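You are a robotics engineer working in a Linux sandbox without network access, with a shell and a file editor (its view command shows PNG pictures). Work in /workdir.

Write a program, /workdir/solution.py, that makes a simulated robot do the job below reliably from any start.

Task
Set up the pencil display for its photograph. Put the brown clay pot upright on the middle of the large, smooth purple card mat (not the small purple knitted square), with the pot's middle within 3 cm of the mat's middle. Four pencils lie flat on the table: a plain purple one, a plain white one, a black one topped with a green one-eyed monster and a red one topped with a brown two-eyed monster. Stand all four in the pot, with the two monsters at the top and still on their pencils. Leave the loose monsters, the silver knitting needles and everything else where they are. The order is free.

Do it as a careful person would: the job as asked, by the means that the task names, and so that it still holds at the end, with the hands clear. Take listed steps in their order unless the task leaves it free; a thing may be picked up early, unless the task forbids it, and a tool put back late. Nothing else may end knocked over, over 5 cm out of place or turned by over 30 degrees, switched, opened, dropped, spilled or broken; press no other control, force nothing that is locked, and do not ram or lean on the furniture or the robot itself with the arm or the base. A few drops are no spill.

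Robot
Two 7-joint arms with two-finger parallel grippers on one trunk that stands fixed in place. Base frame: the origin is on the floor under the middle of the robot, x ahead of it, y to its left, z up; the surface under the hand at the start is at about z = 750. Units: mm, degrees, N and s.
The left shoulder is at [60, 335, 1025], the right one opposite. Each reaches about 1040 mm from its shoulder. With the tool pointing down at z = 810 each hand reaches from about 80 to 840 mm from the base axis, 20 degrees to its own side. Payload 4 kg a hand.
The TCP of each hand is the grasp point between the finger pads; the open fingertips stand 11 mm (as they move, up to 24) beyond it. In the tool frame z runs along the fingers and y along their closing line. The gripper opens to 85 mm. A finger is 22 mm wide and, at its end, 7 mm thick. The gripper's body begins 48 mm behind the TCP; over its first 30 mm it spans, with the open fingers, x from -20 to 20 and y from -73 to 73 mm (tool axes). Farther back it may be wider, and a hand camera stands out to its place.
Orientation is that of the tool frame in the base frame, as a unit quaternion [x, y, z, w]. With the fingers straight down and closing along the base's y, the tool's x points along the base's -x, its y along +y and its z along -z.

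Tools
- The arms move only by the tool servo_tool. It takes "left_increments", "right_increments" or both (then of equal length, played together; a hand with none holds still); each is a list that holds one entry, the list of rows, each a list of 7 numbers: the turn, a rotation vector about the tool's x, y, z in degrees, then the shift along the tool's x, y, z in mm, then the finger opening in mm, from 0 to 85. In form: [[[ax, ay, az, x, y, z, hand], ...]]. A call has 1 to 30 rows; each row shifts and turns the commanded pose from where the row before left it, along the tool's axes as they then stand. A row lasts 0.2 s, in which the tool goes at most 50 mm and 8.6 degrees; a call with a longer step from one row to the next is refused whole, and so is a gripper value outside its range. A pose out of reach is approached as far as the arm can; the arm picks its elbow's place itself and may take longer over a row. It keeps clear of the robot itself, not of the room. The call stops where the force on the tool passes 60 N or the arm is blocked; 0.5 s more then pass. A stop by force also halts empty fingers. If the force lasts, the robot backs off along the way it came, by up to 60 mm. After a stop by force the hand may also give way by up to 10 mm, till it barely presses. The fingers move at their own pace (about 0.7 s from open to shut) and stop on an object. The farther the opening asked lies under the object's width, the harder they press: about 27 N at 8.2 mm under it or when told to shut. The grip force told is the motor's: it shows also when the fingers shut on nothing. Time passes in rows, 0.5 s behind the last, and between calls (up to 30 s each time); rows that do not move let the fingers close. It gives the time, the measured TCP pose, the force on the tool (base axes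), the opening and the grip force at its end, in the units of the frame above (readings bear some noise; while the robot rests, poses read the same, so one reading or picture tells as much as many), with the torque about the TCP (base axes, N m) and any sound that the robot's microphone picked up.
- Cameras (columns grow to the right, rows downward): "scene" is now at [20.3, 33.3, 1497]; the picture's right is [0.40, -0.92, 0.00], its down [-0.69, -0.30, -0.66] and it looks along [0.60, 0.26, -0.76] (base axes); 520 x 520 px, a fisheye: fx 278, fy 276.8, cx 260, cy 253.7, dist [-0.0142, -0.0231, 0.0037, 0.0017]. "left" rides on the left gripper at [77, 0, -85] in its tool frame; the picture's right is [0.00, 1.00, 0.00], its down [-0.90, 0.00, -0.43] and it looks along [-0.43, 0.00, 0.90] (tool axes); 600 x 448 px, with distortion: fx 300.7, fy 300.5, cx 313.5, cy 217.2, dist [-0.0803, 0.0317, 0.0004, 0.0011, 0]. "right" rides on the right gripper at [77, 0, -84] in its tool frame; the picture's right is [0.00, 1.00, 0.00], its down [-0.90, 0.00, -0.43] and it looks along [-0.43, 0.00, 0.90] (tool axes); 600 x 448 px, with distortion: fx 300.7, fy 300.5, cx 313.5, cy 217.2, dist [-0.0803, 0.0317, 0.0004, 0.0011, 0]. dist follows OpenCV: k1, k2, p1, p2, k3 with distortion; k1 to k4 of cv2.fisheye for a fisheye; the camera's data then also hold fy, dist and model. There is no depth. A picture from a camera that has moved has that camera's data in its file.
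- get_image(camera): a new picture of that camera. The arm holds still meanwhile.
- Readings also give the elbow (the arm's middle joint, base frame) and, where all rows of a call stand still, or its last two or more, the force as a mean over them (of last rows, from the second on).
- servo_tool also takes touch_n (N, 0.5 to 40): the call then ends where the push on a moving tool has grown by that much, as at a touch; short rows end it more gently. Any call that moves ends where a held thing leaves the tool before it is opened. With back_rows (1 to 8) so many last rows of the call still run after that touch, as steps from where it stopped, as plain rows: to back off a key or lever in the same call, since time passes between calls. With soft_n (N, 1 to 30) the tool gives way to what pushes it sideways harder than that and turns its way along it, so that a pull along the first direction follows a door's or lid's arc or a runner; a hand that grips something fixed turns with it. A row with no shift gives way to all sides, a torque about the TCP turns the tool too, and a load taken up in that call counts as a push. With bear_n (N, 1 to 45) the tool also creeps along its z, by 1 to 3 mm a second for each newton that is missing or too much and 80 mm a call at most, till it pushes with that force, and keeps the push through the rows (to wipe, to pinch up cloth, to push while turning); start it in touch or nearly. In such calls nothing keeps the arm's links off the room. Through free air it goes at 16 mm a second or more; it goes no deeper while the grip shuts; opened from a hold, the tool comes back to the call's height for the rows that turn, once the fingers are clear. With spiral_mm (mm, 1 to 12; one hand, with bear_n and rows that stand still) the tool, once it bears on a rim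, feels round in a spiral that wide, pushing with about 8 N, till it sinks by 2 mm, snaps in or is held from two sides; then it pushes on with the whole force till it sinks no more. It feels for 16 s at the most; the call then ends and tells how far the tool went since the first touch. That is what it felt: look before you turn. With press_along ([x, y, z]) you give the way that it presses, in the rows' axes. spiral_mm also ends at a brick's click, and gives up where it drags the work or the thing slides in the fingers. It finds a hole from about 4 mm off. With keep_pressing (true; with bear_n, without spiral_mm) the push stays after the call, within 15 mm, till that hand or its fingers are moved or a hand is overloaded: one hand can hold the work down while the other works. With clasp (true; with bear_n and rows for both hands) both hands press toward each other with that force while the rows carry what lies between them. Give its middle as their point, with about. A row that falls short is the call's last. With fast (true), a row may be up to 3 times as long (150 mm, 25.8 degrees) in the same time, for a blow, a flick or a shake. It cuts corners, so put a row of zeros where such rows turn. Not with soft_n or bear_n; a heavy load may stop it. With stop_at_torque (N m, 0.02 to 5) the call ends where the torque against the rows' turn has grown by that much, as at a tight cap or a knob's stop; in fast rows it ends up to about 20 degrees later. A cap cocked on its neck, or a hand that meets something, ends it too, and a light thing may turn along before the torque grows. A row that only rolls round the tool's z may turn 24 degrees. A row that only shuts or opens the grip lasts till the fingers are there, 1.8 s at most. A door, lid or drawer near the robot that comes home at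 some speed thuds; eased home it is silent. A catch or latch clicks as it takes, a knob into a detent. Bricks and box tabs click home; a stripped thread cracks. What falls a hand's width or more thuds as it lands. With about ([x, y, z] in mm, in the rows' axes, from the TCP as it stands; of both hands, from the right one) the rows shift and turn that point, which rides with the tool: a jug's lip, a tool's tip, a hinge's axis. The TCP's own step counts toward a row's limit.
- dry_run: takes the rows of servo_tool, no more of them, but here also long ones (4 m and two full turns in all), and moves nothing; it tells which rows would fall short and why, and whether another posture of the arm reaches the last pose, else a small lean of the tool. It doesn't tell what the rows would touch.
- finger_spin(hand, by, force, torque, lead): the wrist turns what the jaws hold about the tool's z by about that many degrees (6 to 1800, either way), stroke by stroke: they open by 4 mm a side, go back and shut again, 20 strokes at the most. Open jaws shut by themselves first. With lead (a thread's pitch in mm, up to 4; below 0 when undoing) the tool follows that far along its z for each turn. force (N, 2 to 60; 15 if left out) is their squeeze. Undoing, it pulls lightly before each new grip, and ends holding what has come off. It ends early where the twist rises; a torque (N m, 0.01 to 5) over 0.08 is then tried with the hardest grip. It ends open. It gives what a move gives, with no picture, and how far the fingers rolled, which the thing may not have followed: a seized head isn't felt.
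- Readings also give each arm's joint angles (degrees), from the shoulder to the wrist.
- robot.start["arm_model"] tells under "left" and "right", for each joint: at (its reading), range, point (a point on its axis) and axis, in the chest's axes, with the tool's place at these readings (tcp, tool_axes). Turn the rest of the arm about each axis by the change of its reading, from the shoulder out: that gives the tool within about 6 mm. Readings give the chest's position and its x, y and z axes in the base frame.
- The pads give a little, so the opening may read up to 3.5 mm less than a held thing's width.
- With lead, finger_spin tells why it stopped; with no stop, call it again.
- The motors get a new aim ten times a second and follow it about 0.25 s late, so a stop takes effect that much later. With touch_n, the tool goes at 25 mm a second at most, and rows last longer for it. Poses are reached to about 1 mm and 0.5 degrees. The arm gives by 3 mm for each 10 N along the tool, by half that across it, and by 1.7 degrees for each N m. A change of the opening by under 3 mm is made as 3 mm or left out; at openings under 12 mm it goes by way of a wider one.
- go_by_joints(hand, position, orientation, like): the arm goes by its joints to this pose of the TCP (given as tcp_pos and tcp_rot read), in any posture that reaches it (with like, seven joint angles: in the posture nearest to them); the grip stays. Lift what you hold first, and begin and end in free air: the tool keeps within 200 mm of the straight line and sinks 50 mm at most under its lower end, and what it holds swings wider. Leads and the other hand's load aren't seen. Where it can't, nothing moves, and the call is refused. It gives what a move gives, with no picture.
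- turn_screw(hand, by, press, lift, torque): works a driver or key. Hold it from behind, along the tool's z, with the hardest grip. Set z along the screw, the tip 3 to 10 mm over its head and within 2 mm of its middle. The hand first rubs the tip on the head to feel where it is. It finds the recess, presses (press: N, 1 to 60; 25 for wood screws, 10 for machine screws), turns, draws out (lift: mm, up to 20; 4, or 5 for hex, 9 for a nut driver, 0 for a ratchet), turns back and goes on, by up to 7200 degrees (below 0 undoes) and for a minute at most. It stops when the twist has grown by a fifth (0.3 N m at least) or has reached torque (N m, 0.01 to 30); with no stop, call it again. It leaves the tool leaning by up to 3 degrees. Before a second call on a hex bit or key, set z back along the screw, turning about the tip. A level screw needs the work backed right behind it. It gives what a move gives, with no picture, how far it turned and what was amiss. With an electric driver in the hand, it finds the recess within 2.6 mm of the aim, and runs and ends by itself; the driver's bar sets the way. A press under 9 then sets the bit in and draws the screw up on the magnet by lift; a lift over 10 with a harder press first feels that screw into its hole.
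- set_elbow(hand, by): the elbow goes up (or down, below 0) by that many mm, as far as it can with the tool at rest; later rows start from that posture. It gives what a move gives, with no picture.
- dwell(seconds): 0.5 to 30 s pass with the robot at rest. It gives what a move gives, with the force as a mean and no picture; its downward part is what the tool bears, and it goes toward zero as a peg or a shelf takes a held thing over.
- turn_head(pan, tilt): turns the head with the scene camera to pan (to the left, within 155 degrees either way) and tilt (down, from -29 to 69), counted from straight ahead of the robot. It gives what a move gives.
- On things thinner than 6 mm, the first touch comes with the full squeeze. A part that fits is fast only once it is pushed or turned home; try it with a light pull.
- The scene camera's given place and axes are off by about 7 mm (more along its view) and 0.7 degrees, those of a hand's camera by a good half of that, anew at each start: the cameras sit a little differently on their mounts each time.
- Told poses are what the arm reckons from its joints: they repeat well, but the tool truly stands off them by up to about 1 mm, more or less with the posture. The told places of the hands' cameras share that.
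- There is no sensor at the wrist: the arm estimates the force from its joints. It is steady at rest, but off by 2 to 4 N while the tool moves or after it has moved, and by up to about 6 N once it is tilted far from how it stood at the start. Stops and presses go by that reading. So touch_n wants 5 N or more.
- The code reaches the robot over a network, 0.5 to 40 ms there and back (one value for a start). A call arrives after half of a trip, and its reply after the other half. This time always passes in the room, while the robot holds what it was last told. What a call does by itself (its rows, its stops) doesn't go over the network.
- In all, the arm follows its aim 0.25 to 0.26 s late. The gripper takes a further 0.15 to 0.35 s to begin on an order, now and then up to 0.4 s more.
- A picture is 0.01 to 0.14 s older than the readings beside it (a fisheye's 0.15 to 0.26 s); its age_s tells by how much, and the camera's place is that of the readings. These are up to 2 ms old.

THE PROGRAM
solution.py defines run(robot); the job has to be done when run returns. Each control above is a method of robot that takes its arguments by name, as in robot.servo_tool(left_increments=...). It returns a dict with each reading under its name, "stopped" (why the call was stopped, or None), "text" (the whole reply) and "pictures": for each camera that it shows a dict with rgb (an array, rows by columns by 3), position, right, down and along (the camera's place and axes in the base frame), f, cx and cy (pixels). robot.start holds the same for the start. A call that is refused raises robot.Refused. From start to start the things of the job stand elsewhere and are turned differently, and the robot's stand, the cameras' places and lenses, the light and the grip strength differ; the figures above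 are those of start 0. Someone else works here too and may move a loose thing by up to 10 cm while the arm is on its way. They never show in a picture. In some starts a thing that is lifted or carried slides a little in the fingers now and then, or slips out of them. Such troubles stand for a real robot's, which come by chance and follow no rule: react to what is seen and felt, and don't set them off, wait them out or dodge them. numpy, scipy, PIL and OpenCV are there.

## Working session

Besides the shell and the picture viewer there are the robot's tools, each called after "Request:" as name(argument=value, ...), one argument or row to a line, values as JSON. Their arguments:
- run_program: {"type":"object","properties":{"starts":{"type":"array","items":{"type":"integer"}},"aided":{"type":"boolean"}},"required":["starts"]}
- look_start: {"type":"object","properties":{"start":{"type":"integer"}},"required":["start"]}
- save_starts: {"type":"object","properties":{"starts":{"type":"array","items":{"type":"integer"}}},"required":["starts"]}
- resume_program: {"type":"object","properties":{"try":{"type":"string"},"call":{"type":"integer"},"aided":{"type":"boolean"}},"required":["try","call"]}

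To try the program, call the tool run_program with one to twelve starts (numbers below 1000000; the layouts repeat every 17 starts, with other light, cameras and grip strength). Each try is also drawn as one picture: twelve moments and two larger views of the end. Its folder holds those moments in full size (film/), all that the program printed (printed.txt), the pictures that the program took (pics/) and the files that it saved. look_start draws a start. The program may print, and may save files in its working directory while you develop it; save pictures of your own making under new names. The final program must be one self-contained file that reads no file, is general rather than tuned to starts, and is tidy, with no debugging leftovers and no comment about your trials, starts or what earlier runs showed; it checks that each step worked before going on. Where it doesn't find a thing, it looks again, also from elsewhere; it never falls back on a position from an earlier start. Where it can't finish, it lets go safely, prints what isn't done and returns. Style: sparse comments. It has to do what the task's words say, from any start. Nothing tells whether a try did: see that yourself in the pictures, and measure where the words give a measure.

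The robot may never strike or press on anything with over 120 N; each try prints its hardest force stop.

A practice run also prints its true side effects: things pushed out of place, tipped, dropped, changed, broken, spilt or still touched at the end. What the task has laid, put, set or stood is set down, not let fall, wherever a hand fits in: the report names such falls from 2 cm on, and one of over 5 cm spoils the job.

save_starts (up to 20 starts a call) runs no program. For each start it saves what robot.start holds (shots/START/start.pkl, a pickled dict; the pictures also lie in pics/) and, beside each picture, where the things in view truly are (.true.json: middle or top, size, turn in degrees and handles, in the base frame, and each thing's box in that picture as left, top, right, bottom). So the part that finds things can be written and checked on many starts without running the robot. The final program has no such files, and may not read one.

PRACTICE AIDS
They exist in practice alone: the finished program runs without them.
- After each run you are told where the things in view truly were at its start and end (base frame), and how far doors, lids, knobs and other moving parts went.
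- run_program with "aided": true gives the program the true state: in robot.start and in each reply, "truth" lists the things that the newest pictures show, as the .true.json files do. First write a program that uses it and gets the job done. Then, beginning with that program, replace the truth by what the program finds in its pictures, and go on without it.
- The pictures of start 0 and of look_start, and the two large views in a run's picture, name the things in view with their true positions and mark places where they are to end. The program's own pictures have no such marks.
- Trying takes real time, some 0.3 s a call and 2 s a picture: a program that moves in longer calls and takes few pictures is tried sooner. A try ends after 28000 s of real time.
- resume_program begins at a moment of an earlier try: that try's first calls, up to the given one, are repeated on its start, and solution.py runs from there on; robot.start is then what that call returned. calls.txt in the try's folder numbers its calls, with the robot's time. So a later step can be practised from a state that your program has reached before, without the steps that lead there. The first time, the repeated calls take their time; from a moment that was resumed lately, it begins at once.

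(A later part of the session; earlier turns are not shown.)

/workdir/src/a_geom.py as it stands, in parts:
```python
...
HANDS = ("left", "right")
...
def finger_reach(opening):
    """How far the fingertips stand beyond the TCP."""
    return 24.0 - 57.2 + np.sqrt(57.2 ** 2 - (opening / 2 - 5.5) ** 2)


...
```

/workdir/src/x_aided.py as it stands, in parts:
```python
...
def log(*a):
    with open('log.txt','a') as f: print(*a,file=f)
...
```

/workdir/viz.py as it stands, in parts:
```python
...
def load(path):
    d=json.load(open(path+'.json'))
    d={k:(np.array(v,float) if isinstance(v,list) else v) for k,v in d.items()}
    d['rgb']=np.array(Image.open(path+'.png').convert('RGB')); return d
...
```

View /tmp/a.png

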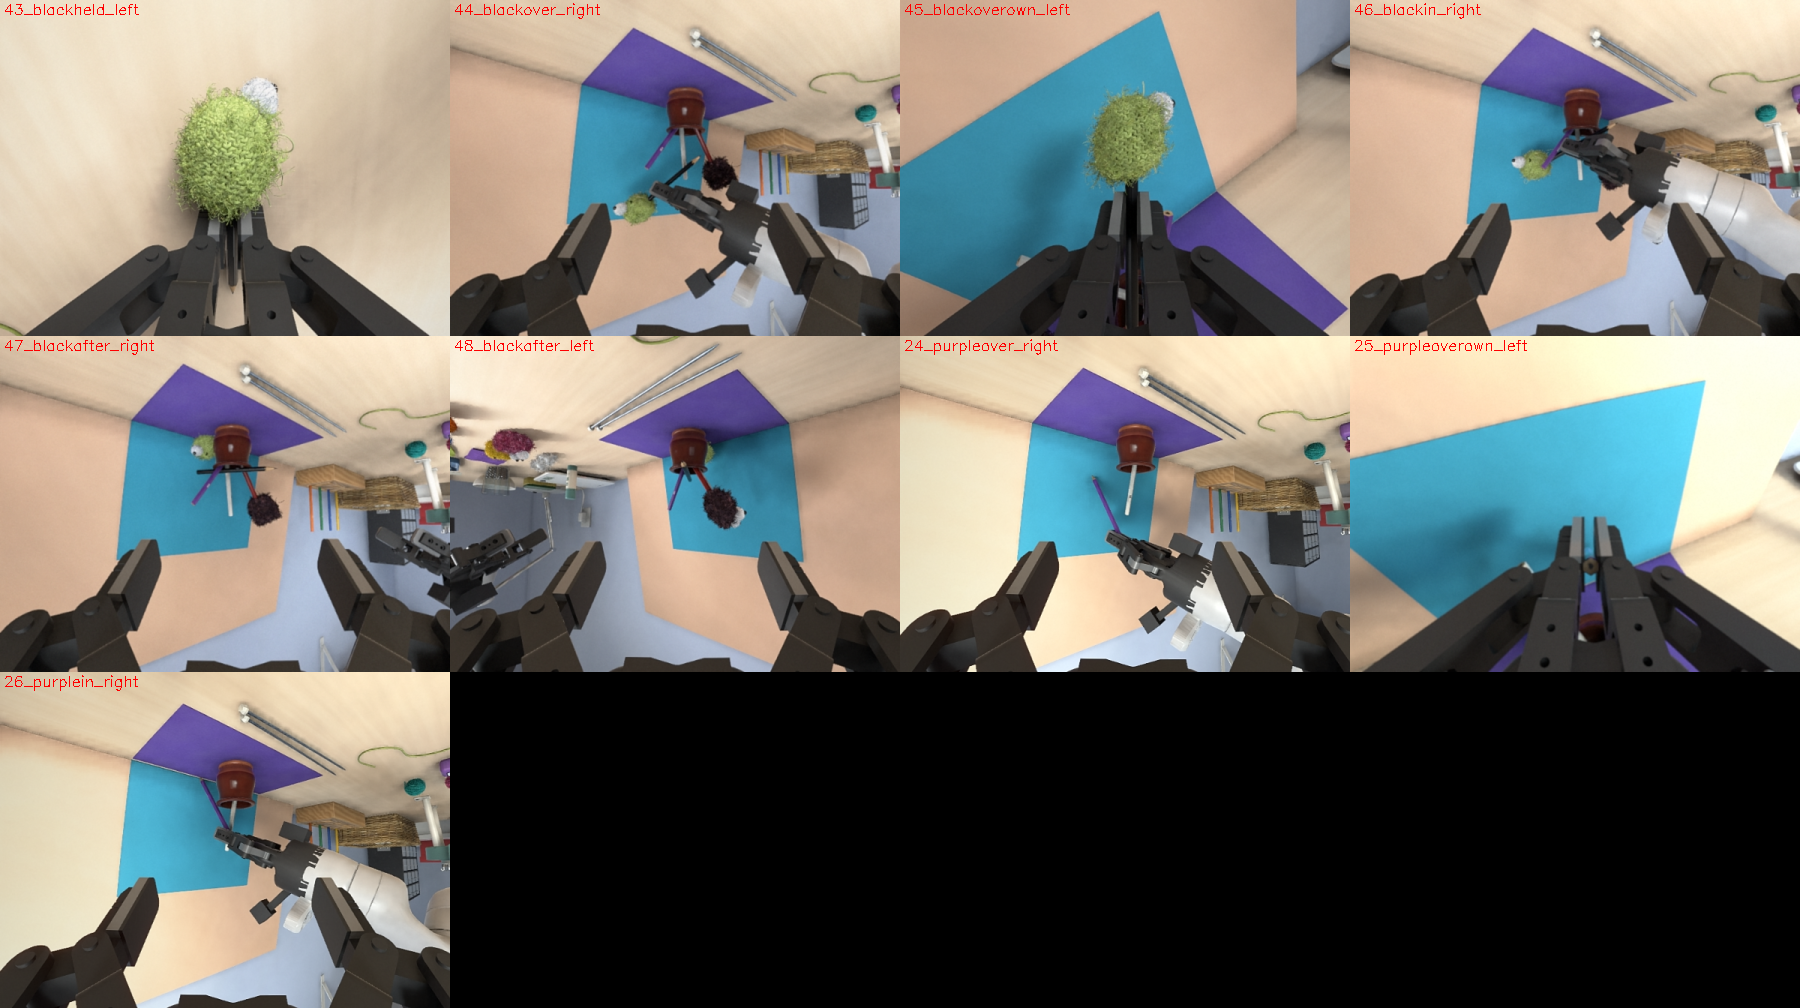

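```bash
cd /workdir
cat > src/c_view.py <<'E'


def ramp(value, zero, one):
    return np.clip((value - zero) / (one - zero), 0, 1)


def grid(*axes):
    return np.stack(np.meshgrid(*axes, indexing="ij"), -1).reshape(-1, len(axes))


class View:
    """A hand camera's picture, with the pose and opening of the hand that took it."""

    def __init__(self, picture, tcp, frame, opening):
        self.picture, self.tcp, self.frame, self.opening = picture, tcp, frame, opening
        self.eye = np.array(picture["position"], float)
        self.axes = np.array([picture["right"], picture["down"], picture["along"]], float)
        self.rgb = cv2.GaussianBlur(picture["rgb"].astype(np.float32), (0, 0), 0.6)

    def project(self, points):
        x, y, z = np.moveaxis((points - self.eye) @ self.axes.T, -1, 0)
        x, y = x / np.maximum(z, 1), y / np.maximum(z, 1)
        r2 = np.minimum(x * x + y * y, 3)
        k1, k2, p1, p2, k3 = self.picture["dist"]
        gain = 1 + r2 * (k1 + r2 * (k2 + r2 * k3))
        u = x * gain + 2 * p1 * x * y + p2 * (r2 + 2 * x * x)
        v = y * gain + 2 * p2 * x * y + p1 * (r2 + 2 * y * y)
        return np.stack([self.picture["f"] * u + self.picture["cx"],
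                         self.picture["fy"] * v + self.picture["cy"]], -1).astype(np.float32)

    def sample(self, image, points):
        """The image's values where the points appear; zero outside the picture."""
        pixels = np.clip(self.project(points), -9, 9999).reshape(-1, 2)
        padded = np.pad(pixels, ((0, -len(pixels) % 1024), (0, 0))).reshape(-1, 1024, 2)
        values = cv2.remap(image, padded, None, cv2.INTER_LINEAR)
        return values.reshape(-1, *image.shape[2:])[:len(pixels)].reshape(points.shape[:-1] + image.shape[2:])


def mount_error(views):
    """How far the camera sits from its told place (tool frame), from where it sees the pads' edges."""
    w, tip = views[0].opening / 2, finger_reach(views[0].opening)
    edges = np.array([[[11, w, tip - 34], [11, w, tip - 3]], [[8, w, tip], [-8, w, tip]],
                      [[-11, w, tip - 30], [-11, w, tip - 5]], [[11, w + 1, tip], [11, w + 5, tip]]])
    lighter = np.array([[0, 1, 0], [0, 0, 1], [-1, 0, 0], [0, 0, 1]])
    share = np.linspace(0, 1, 8)[:, None, None]
    points = (edges[:, 0] + share * (edges[:, 1] - edges[:, 0])).reshape(-1, 3)
    normals = np.tile(lighter, (8, 1))
    points, normals = (np.vstack([v, v * [1, -1, 1]]) for v in (points, normals))
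    shades = [np.log(v.rgb.mean(2) + 10) for v in views]
    best = np.zeros(3)
    for span, step, reach in ((10, 1.0, 1.0), (1.5, 0.25, 0.6)):
        offsets = best + grid(*[np.arange(-span, span + 0.01, step)] * 3)
        score = 0
        for view, shade in zip(views, shades):
            light, dark = (view.sample(shade, view.tcp + (points + s * reach * normals - offsets[:, None])
                                       @ view.frame.T) for s in (1, -1))
            score = score + np.tanh((light - dark) / 0.6).mean(1)
        best = offsets[np.argmax(score)]
    return best
E
cat > t_cal.py <<'E'
import pickle,glob,sys,numpy as np,cv2
from PIL import Image
exec(open('src/a_geom.py').read()+open('src/c_view.py').read())
np.set_printoptions(precision=1,suppress=True,linewidth=200)
tiles=[];O=[]
for s in range(17):
    st=pickle.load(open(f'shots/{s}/start.pkl','rb'))
    for h in HANDS:
        v=View(st['pictures'][h],np.array(st[h+'_tcp_pos']),Rotation.from_quat(st[h+'_tcp_rot']).as_matrix(),st[h+'_grip_width'])
        o=mount_error([v]); O.append(o)
        if s in(1,2,4):
            v.eye+=v.frame@o
            im=cv2.resize(v.picture['rgb'][250:420,110:520],None,fx=2.2,fy=2.2,interpolation=cv2.INTER_CUBIC); w=v.opening/2; t=finger_reach(v.opening)
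            for sg in(1,-1):
                P=np.array([[11,w,t-37.5],[11,w,t],[-11,w,t],[-11,w,t-37.5],[11,w,t-37.5],[11,w+6.5,t-37.5],[11,w+6.5,t],[11,w,t]])*[1,sg,1]
                cv2.polylines(im,[np.round(((v.project(v.tcp+P@v.frame.T)-[110,250]+.5)*2.2-.5)*16).astype(np.int32)],False,(255,0,0),1,cv2.LINE_AA,4)
            tiles.append(im)
O=np.array(O); print(O.T,O.mean(0),O.std(0))
Image.fromarray(np.vstack([np.hstack(tiles[i:i+2]) for i in range(0,6,2)])).save('/tmp/a.png')
E
time python3 t_cal.py
```

```text
[[ -5.2   1.    2.   -0.8  -2.8   0.    2.   -3.   -1.   -2.2  -3.8   2.   -1.2   3.5  -0.5  -4.8   1.8 -10.2   0.5   2.   -4.2  -2.8  -5.8   4.2   1.2  -1.   -2.   -1.8  -1.2  -6.   -3.2  -1.8
   -6.2  -3.8]
 [  0.2   0.    3.5   7.5  -2.5  -3.   -1.8  -4.2   0.8   0.5  -2.5   0.    2.    3.5  -3.2  -3.5  -4.5  -4.8  -0.8  -1.2   1.8  -1.2  -1.    1.2   2.   -2.5   0.5   1.2   2.    0.   -3.5   0.8
   -0.5   1.2]
 [ -1.2  -5.5   6.8  -1.    3.   -7.8  -1.   -3.5  -0.5   2.2  -3.5  -2.2   6.2   0.    5.    0.5  -4.5  -0.2  -2.   -2.8  -4.    2.5  -3.5   0.5  -2.    0.5  -1.2  -6.   -2.2   0.   -4.2   3.
    5.2   3.5]] [-1.6 -0.4 -0.6] [3.1 2.6 3.5]
real	0m4.816s
user	0m4.344s
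sys	0m0.693s
```

View /tmp/a.png

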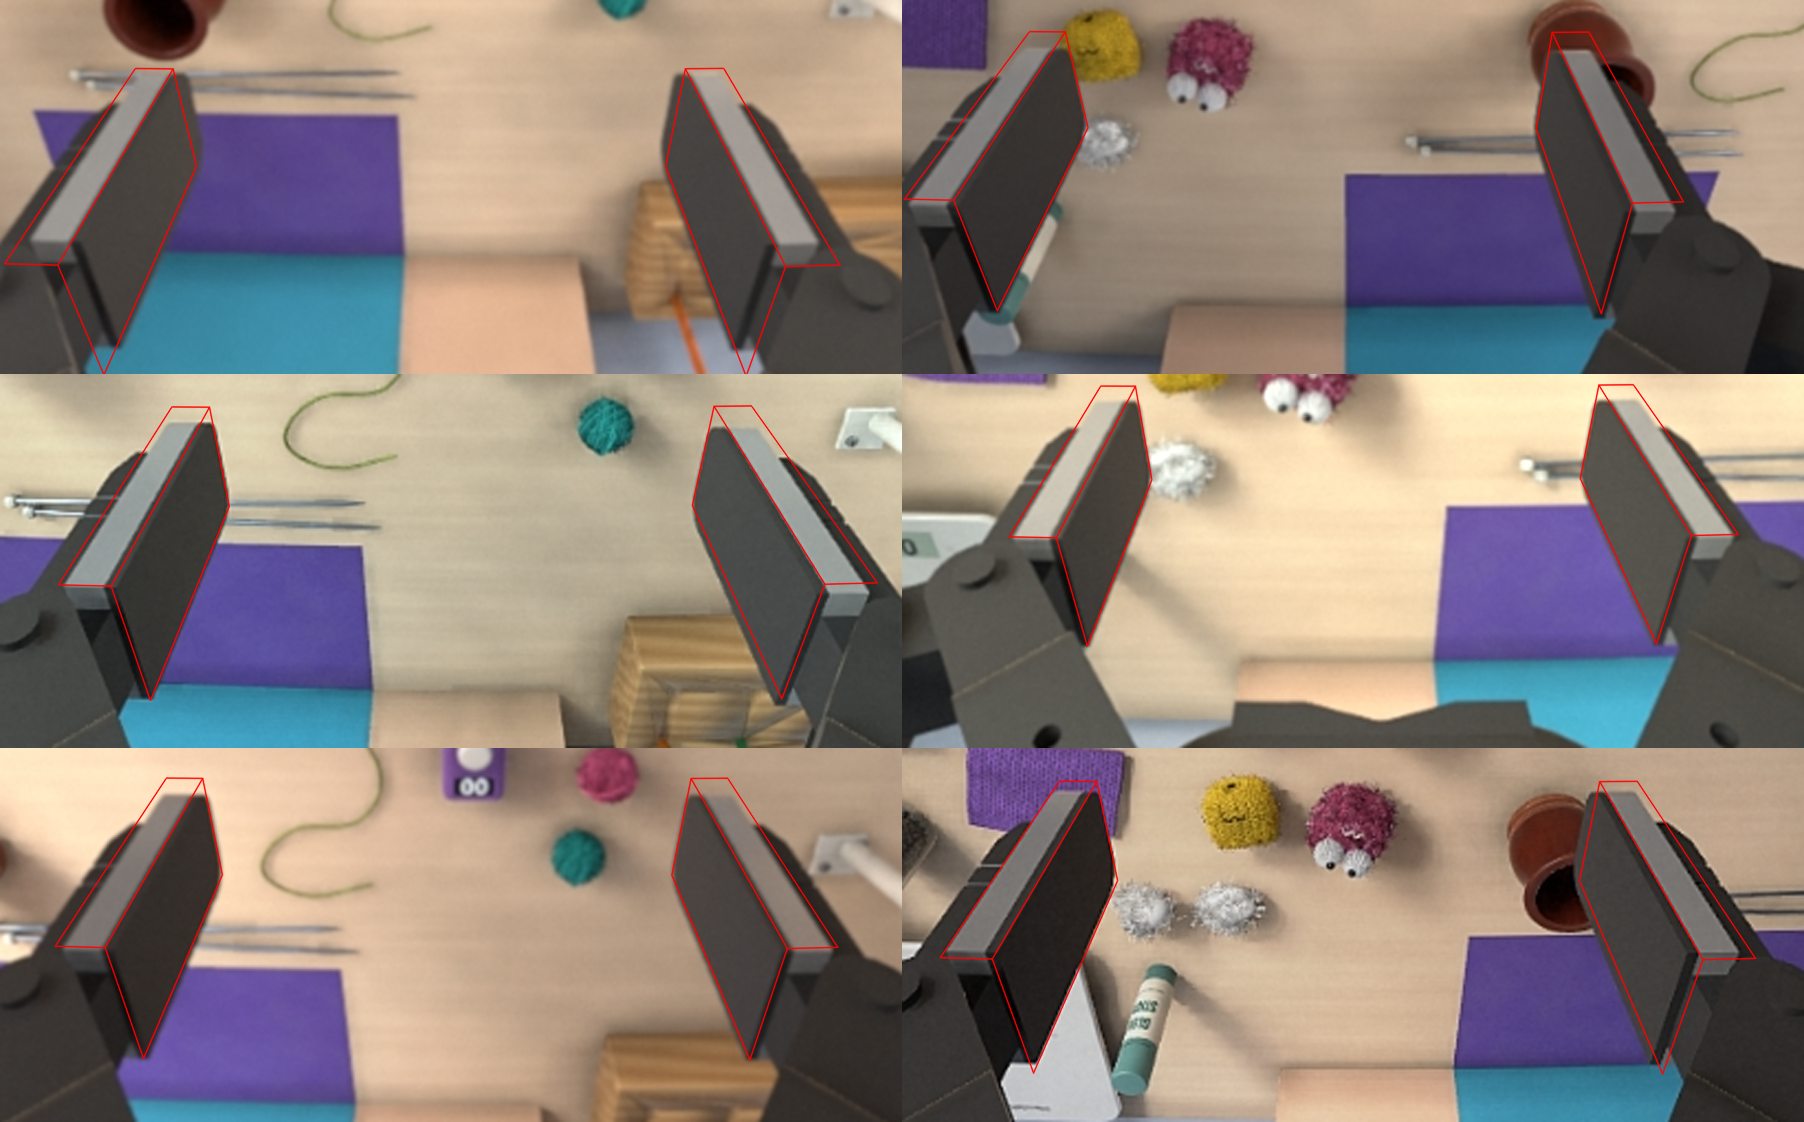

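```bash
cd /workdir && ls && wc -l src/* && cat src/a_geom.py
```

```text
dump.py
kin0.py
lib0.py
mont.py
pics
runs
shots
solution.py
src
start0
t_cal.py
viz.py
  158 src/a_geom.py
  153 src/b_rig.py
   59 src/c_view.py
  123 src/x_aided.py
  493 total
"""Stand four pencils in the clay pot, on the middle of the purple mat."""
import itertools
from dataclasses import dataclass

import cv2
import numpy as np
from scipy import ndimage, optimize
from scipy.spatial.transform import Rotation

HANDS = ("left", "right")
SIDE = {"left": 1, "right": -1}
OTHER = {"left": "right", "right": "left"}
TABLE = 750.0
UP = np.array([0.0, 0.0, 1.0])


def unit(v):
    v = np.asarray(v, float)
    return v / (np.linalg.norm(v, axis=-1, keepdims=True) + 1e-12)


def turn(axis, degrees):
    return Rotation.from_euler(axis, degrees, degrees=True).as_matrix()


def bearing(degrees):
    a = np.radians(degrees)
    return np.stack([np.cos(a), np.sin(a), np.zeros_like(a)], -1)


def azimuth(v):
    return np.degrees(np.arctan2(v[..., 1], v[..., 0]))


def wrap(degrees):
    return (degrees + 180) % 360 - 180


def at_height(xy, z):
    return np.array([xy[0], xy[1], z], float)


def tool_frame(heading, lean, camera_up=True):
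    """The fingers lean from straight down toward the heading and close level."""
    frame = turn("z", heading) @ turn("y", 180 - lean)
    return frame @ turn("z", 180) if camera_up else frame


def finger_reach(opening):
    """How far the fingertips stand beyond the TCP."""
    return 24.0 - 57.2 + np.sqrt(57.2 ** 2 - (opening / 2 - 5.5) ** 2)


def hand_boxes(opening):
    """Low and high corners of boxes round the hand, in the tool frame, mirrored in y."""
    w, tip = opening / 2, finger_reach(opening)
    return np.array([
        [[-11, w, tip - 38], [11, w + 9, tip]],
        [[-15, w, tip - 60], [15, w + 22, tip - 34]],
        [[-20, w / 2, -50], [20, w + 40, tip - 48]],
        [[-20, 0, -100], [20, 62 + w / 4, -48]],
        [[-42, 0, -330], [42, 42, -95]],
        [[40, 0, -120], [99, 16, -81]],
        [[-56, 0, -121], [0, 19, -81]],
        [[35, 0, -182], [82, 47, -138]]], float)


def hand_corners(opening):
    corners = np.array([c for box in hand_boxes(opening) for c in itertools.product(*box.T)])
    return np.unique(np.vstack([corners, corners * [1, -1, 1]]), axis=0)


def hand_gap(points, position, frame, opening):
    """Distance from each of the points to the hand."""
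    local = (points - position) @ frame
    local[..., 1] = np.abs(local[..., 1])
    boxes = hand_boxes(opening)
    out = np.maximum(boxes[:, 0] - local[..., None, :], local[..., None, :] - boxes[:, 1])
    return np.linalg.norm(np.maximum(out, 0), axis=-1).min(-1)


class Kinematics:
    """One arm's joint chain; angles are in degrees, many postures at a time."""

    def __init__(self, start, hand):
        model = start["arm_model"][hand]
        axes, origin = np.array(start["chest axes"]).T, np.array(start["chest position"])
        self.rest = np.array(model["at"])
        self.low, self.high = np.array(model["range"]).T
        self.points = np.array(model["point"]) @ axes.T + origin
        self.axes = unit(np.array(model["axis"]) @ axes.T)
        self.skew = np.cross(np.eye(3), self.axes[:, None])
        self.tcp = axes @ model["tcp"] + origin
        self.frame = axes @ np.array(model["tool_axes"]).T

    def forward(self, q):
        angle = np.radians(np.atleast_2d(q) - self.rest)[..., None, None]
        steps = np.eye(3) + np.sin(angle) * self.skew + (1 - np.cos(angle)) * (self.skew @ self.skew)
        rot, shift = np.tile(np.eye(3), (len(steps), 1, 1)), np.zeros((len(steps), 3))
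        joints, axes = [], []
        for j in range(7):
            joints.append(rot @ self.points[j] + shift)
            axes.append(rot @ self.axes[j])
            rot = rot @ steps[:, j]
            shift = joints[-1] - rot @ self.points[j]
        return rot @ self.tcp + shift, rot @ self.frame, np.stack(joints, 1), np.stack(axes, 1)

    def inverse(self, position, frame, seeds, rounds=30):
        q = np.array(np.atleast_2d(seeds), float)
        for _ in range(rounds):
            tcp, rot, joints, axes = self.forward(q)
            twist = Rotation.from_matrix(frame @ rot.transpose(0, 2, 1)).as_rotvec()
            error = np.c_[(position - tcp) / 300, twist]
            jac = np.concatenate([np.cross(axes, tcp[:, None] - joints) / 300, axes], 2)
            gram = jac.transpose(0, 2, 1) @ jac + 5e-4 * np.eye(6)
            step = np.degrees(jac @ np.linalg.solve(gram, error[..., None]))[..., 0]
            step /= np.maximum(1, np.abs(step).max(1, keepdims=True) / 25)
            q = np.clip(q + step, self.low, self.high)
        return q, np.linalg.norm(error, axis=1) < 3e-3

    def steer(self, q, positions):
        """Bends shoulder and elbow so that each posture has the TCP at its position."""
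        q, free = q.copy(), [0, 1, 3]
        for _ in range(8):
            tcp, _, joints, axes = self.forward(q)
            jac = np.cross(axes, tcp[:, None] - joints)[:, free]
            gram = jac.transpose(0, 2, 1) @ jac + 2500 * np.eye(3)
            step = np.degrees(jac @ np.linalg.solve(gram, (positions - tcp)[..., None]))[..., 0]
            q[:, free] = np.clip(q[:, free] + np.clip(step, -15, 15), [-170, -120, 8], [170, 120, 140])
        return q

    def strain(self, q):
        """Grows near joint limits, with a stretched arm and with a low or swung-out elbow."""
        q = np.atleast_2d(q)
        margin = np.minimum(q - self.low, self.high - q)
        elbow = self.forward(q)[2][:, 3]
        return (np.maximum(0, np.array([25, 25, 25, 18, 25, 20, 25]) - margin) ** 2).sum(1) * 0.2 \
            + np.maximum(0, 25 - q[:, 3]) + 0.25 * np.abs(q[:, 2] + 35) + 0.15 * np.maximum(0, np.abs(q[:, 4]) - 80) \
            + 0.3 * np.maximum(0, 1130 - elbow[:, 2]) + 0.3 * np.maximum(0, np.abs(elbow[:, 1]) - 470)

    def postures(self, poses, near=None):
        """Postures for the first pose from which the later ones follow, as (cost, q), best first."""
        seeds = np.array([[0, 45, j3, 90, j5, j6, j7] for j3 in (-55, -35, -10)
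                          for j5 in (-110, 0, 110) for j6 in (-50, 50) for j7 in (-110, 0, 110)], float)
        if near is not None:
            seeds = np.vstack([seeds, near])
        first, good = self.inverse(*poses[0], seeds)
        first = first[good & (first[:, 1] > -20) & (np.abs(first[:, 2]) < 100)]
        if not len(first):
            return []
        q, cost = first, self.strain(first)
        for pose in poses[1:]:
            after, good = self.inverse(*pose, q, 12)
            swing = np.maximum(0, np.abs(after - q).max(1) - 40)
            q, cost = after, np.maximum(cost, self.strain(after) + swing + 1e3 * ~good)
        if near is not None:
            cost = cost + 0.05 * np.abs(first - near).max(1)
        return [(cost[i], first[i]) for i in np.argsort(cost) if cost[i] < 150]
```

```bash
cd /workdir && cat src/b_rig.py src/c_view.py
```

```text
class Trouble(Exception):
    """A step did not work; the job is looked at afresh."""


class Rig:
    """Moves the arms and keeps their latest readings."""

    def __init__(self, robot):
        self.robot = robot
        self.state = dict(robot.start)
        self.arms = {h: Kinematics(robot.start, h) for h in HANDS}
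        self.opening = {h: 85.0 for h in HANDS}
        self.load = {h: np.zeros((0, 3)) for h in HANDS}
        self.wall = 880.0
        self.tall = None

    def call(self, control, **arguments):
        reply = getattr(self.robot, control)(**arguments)
        self.state.update(reply)
        return reply

    def pose(self, hand):
        frame = Rotation.from_quat(self.state[hand + "_tcp_rot"]).as_matrix()
        return np.array(self.state[hand + "_tcp_pos"], float), frame

    def joints(self, hand):
        return np.array(self.state[hand + "_joint angles"], float)

    def width(self, hand):
        return self.state[hand + "_grip_width"]

    def rows(self, hand, rows, **options):
        rows = [[float(v) for v in row] for row in rows]
        for i in range(0, len(rows), 30):
            reply = self.call("servo_tool", **{hand + "_increments": [rows[i:i + 30]]}, **options)
            if reply["stopped"]:
                log('   stopped:', reply["stopped"][:90]) #DBG
                return reply["stopped"]
        return None

    def glide(self, hand, position, frame=None, pace=25.0, **options):
        """A straight move; gives the reason if it was stopped."""
        here, rot = self.pose(hand)
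        twist = Rotation.from_matrix(rot.T @ (rot if frame is None else frame)).as_rotvec(degrees=True)
        count = int(max(1, np.ceil(np.linalg.norm(position - here) / pace),
                        np.ceil(np.linalg.norm(twist) / min(6.0, pace / 3))))
        rows = []
        for _ in range(count):
            rows.append([*twist / count, *(position - here) @ rot / count, self.opening[hand]])
            rot = rot @ Rotation.from_rotvec(twist / count, degrees=True).as_matrix()
        return self.rows(hand, rows, **options)

    def shift(self, hand, by, **options):
        return self.glide(hand, self.pose(hand)[0] + by, **options)

    def grip(self, hand, opening):
        self.opening[hand] = float(opening)
        self.rows(hand, [[0, 0, 0, 0, 0, 0, opening]] * 3)
        return self.width(hand)

    def outline(self, hand, q):
        """Points on the hand and its load, and along the arm, for each posture."""
        tcp, rot, joints, _ = self.arms[hand].forward(q)
        local = np.vstack([hand_corners(self.width(hand)), self.load[hand]])
        share = np.linspace(0, 1, 6)[:, None, None, None]
        links = share * joints[:, [1, 3, 5]] + (1 - share) * np.stack(
            [joints[:, 3], joints[:, 5], tcp - 90 * rot[:, :, 2]], 1)
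        links = links.transpose(1, 0, 2, 3).reshape(len(tcp), -1, 3)
        return tcp[:, None] + local @ rot.transpose(0, 2, 1), links

    def clearance(self, hand, q):
        """Least room, for each posture, to the things on the table, the backdrop and the other arm."""
        corners, links = self.outline(hand, q)
        points = np.concatenate([corners, links - 50 * UP], 1)
        x, y, z = np.moveaxis(points, -1, 0)
        room = np.minimum(z - TABLE - np.interp(np.abs(y), [330, 400], [60, 220]), self.wall - 10 - x)
        room = np.minimum(room, np.hypot(x, y) - 90)
        if self.tall is not None:
            beside = np.linalg.norm(points[..., :2] - self.tall, axis=-1) - 115
            room = np.minimum(room, np.maximum(beside, z - TABLE - 200))
        return np.minimum(room.min(1), self.arm_gap(hand, corners, links))

    def arm_gap(self, hand, corners, links):
        far_corners, far_links = self.outline(OTHER[hand], self.joints(OTHER[hand]))
        return np.min([np.linalg.norm(mine[:, :, None] - theirs, axis=-1).min((1, 2)) - radius - far_radius - 40
                       for mine, radius in ((corners, 0), (links, 50))
                       for theirs, far_radius in ((far_corners[0], 0), (far_links[0], 50))], 0)

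    def routes(self, hand, start, goal):
        """Yields lists of postures that lead from start to goal in free air."""
        arm = self.arms[hand]
        ends = arm.forward([start, goal])[0]
        count = int(max(np.abs(goal - start).max() / 5, np.linalg.norm(ends[1] - ends[0]) / 20)) + 3
        share = np.linspace(0, 1, count)[:, None]
        arch = np.minimum(1, 4 * np.minimum(share, 1 - share))
        for bulge in ([0, 0, 0], [0, 0, 40], [-50, 30, 40], [0, 60, 40], [0, 0, 100], [-90, 60, 100],
                      [60, 0, 100], [-60, 120, 160]):
            line = ends[0] + share * (ends[1] - ends[0]) + arch * bulge * [1, SIDE[hand], 1]
            path = start + share * (goal - start)
            path[1:-1] = arm.steer(path[1:-1], line[1:-1])
            room = self.clearance(hand, path)
            if (room < np.minimum(0, np.minimum(room[0] + 150 * share, room[-1] + 150 * (1 - share)))[:, 0] - 8).any():
                continue
            tcp, stops = arm.forward(path)[0], [0]
            while stops[-1] < count - 1:
                i = stops[-1]
                for j in range(count - 1, i, -1):
                    direct = np.linspace(path[i], path[j], j - i + 1)
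                    stray = np.linalg.norm(arm.forward(direct)[0] - tcp[i:j + 1], axis=1)
                    if (stray < np.clip(room[i:j + 1], 12, 45)).all():
                        break
                stops.append(j)
            yield list(path[stops[1:]])

    def follow(self, hand, route, pose):
        for q in route:
            tcp, rot = pose if q is route[-1] else (v[0] for v in self.arms[hand].forward(q)[:2])
            reply = self.call("go_by_joints", hand=hand, position=[float(v) for v in tcp],
                              orientation=Rotation.from_matrix(rot).as_quat().tolist(), like=q.tolist())
            if reply["stopped"]:
                raise Trouble(f"the {hand} arm was stopped: {reply['stopped']}")

    def try_travel(self, hand, poses):
        tried = []
        for _, goal in self.arms[hand].postures(poses, self.joints(hand)):
            if len(tried) == 3 or any(np.abs(goal - q).max() < 20 for q in tried):
                continue
            tried.append(goal)
            far = self.arm_gap(hand, *self.outline(hand, goal))[0]
            if far < -10:
                log('   goal near other arm', far) #DBG
                continue
            for route in itertools.islice(self.routes(hand, self.joints(hand), goal), 3):
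                try:
                    self.follow(hand, route, poses[0])
                    log('   t%.0f'%self.state['time'], hand, 'travel', np.round(poses[0][0]), len(route), np.round(self.joints(hand)), 'dq%.0f far%.0f'%(np.abs(self.joints(hand)-goal).max(),far)) #DBG
                    return True
                except self.robot.Refused as refusal:
                    log('   REFUSED', refusal, np.round(route), far) #DBG
                    break
        return False

    def park(self, hand):
        pose = np.array([430, SIDE[hand] * 340, 1090.0]), tool_frame(0, 0)
        return np.linalg.norm(self.pose(hand)[0] - pose[0]) > 10 and self.try_travel(hand, [pose])

    def travel(self, hand, *poses):
        """Goes by joints to the first pose, in a posture from which the later ones can be reached."""
        if not (self.try_travel(hand, poses)
                or not len(self.load[OTHER[hand]]) and self.park(OTHER[hand]) and self.try_travel(hand, poses)):
            raise Trouble(f"the {hand} arm finds no free way")


def ramp(value, zero, one):
    return np.clip((value - zero) / (one - zero), 0, 1)


def grid(*axes):
    return np.stack(np.meshgrid(*axes, indexing="ij"), -1).reshape(-1, len(axes))


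class View:
    """A hand camera's picture, with the pose and opening of the hand that took it."""

    def __init__(self, picture, tcp, frame, opening):
        self.picture, self.tcp, self.frame, self.opening = picture, tcp, frame, opening
        self.eye = np.array(picture["position"], float)
        self.axes = np.array([picture["right"], picture["down"], picture["along"]], float)
        self.rgb = cv2.GaussianBlur(picture["rgb"].astype(np.float32), (0, 0), 0.6)

    def project(self, points):
        x, y, z = np.moveaxis((points - self.eye) @ self.axes.T, -1, 0)
        x, y = x / np.maximum(z, 1), y / np.maximum(z, 1)
        r2 = np.minimum(x * x + y * y, 3)
        k1, k2, p1, p2, k3 = self.picture["dist"]
        gain = 1 + r2 * (k1 + r2 * (k2 + r2 * k3))
        u = x * gain + 2 * p1 * x * y + p2 * (r2 + 2 * x * x)
        v = y * gain + 2 * p2 * x * y + p1 * (r2 + 2 * y * y)
        return np.stack([self.picture["f"] * u + self.picture["cx"],
                         self.picture["fy"] * v + self.picture["cy"]], -1).astype(np.float32)

    def sample(self, image, points):
        """The image's values where the points appear; zero outside the picture."""
        pixels = np.clip(self.project(points), -9, 9999).reshape(-1, 2)
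        padded = np.pad(pixels, ((0, -len(pixels) % 1024), (0, 0))).reshape(-1, 1024, 2)
        values = cv2.remap(image, padded, None, cv2.INTER_LINEAR)
        return values.reshape(-1, *image.shape[2:])[:len(pixels)].reshape(points.shape[:-1] + image.shape[2:])


def mount_error(views):
    """How far the camera sits from its told place (tool frame), from where it sees the pads' edges."""
    w, tip = views[0].opening / 2, finger_reach(views[0].opening)
    edges = np.array([[[11, w, tip - 34], [11, w, tip - 3]], [[8, w, tip], [-8, w, tip]],
                      [[-11, w, tip - 30], [-11, w, tip - 5]], [[11, w + 1, tip], [11, w + 5, tip]]])
    lighter = np.array([[0, 1, 0], [0, 0, 1], [-1, 0, 0], [0, 0, 1]])
    share = np.linspace(0, 1, 8)[:, None, None]
    points = (edges[:, 0] + share * (edges[:, 1] - edges[:, 0])).reshape(-1, 3)
    normals = np.tile(lighter, (8, 1))
    points, normals = (np.vstack([v, v * [1, -1, 1]]) for v in (points, normals))
    shades = [np.log(v.rgb.mean(2) + 10) for v in views]
    best = np.zeros(3)
    for span, step, reach in ((10, 1.0, 1.0), (1.5, 0.25, 0.6)):
        offsets = best + grid(*[np.arange(-span, span + 0.01, step)] * 3)
        score = 0
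        for view, shade in zip(views, shades):
            light, dark = (view.sample(shade, view.tcp + (points + s * reach * normals - offsets[:, None])
                                       @ view.frame.T) for s in (1, -1))
            score = score + np.tanh((light - dark) / 0.6).mean(1)
        best = offsets[np.argmax(score)]
    return best
```

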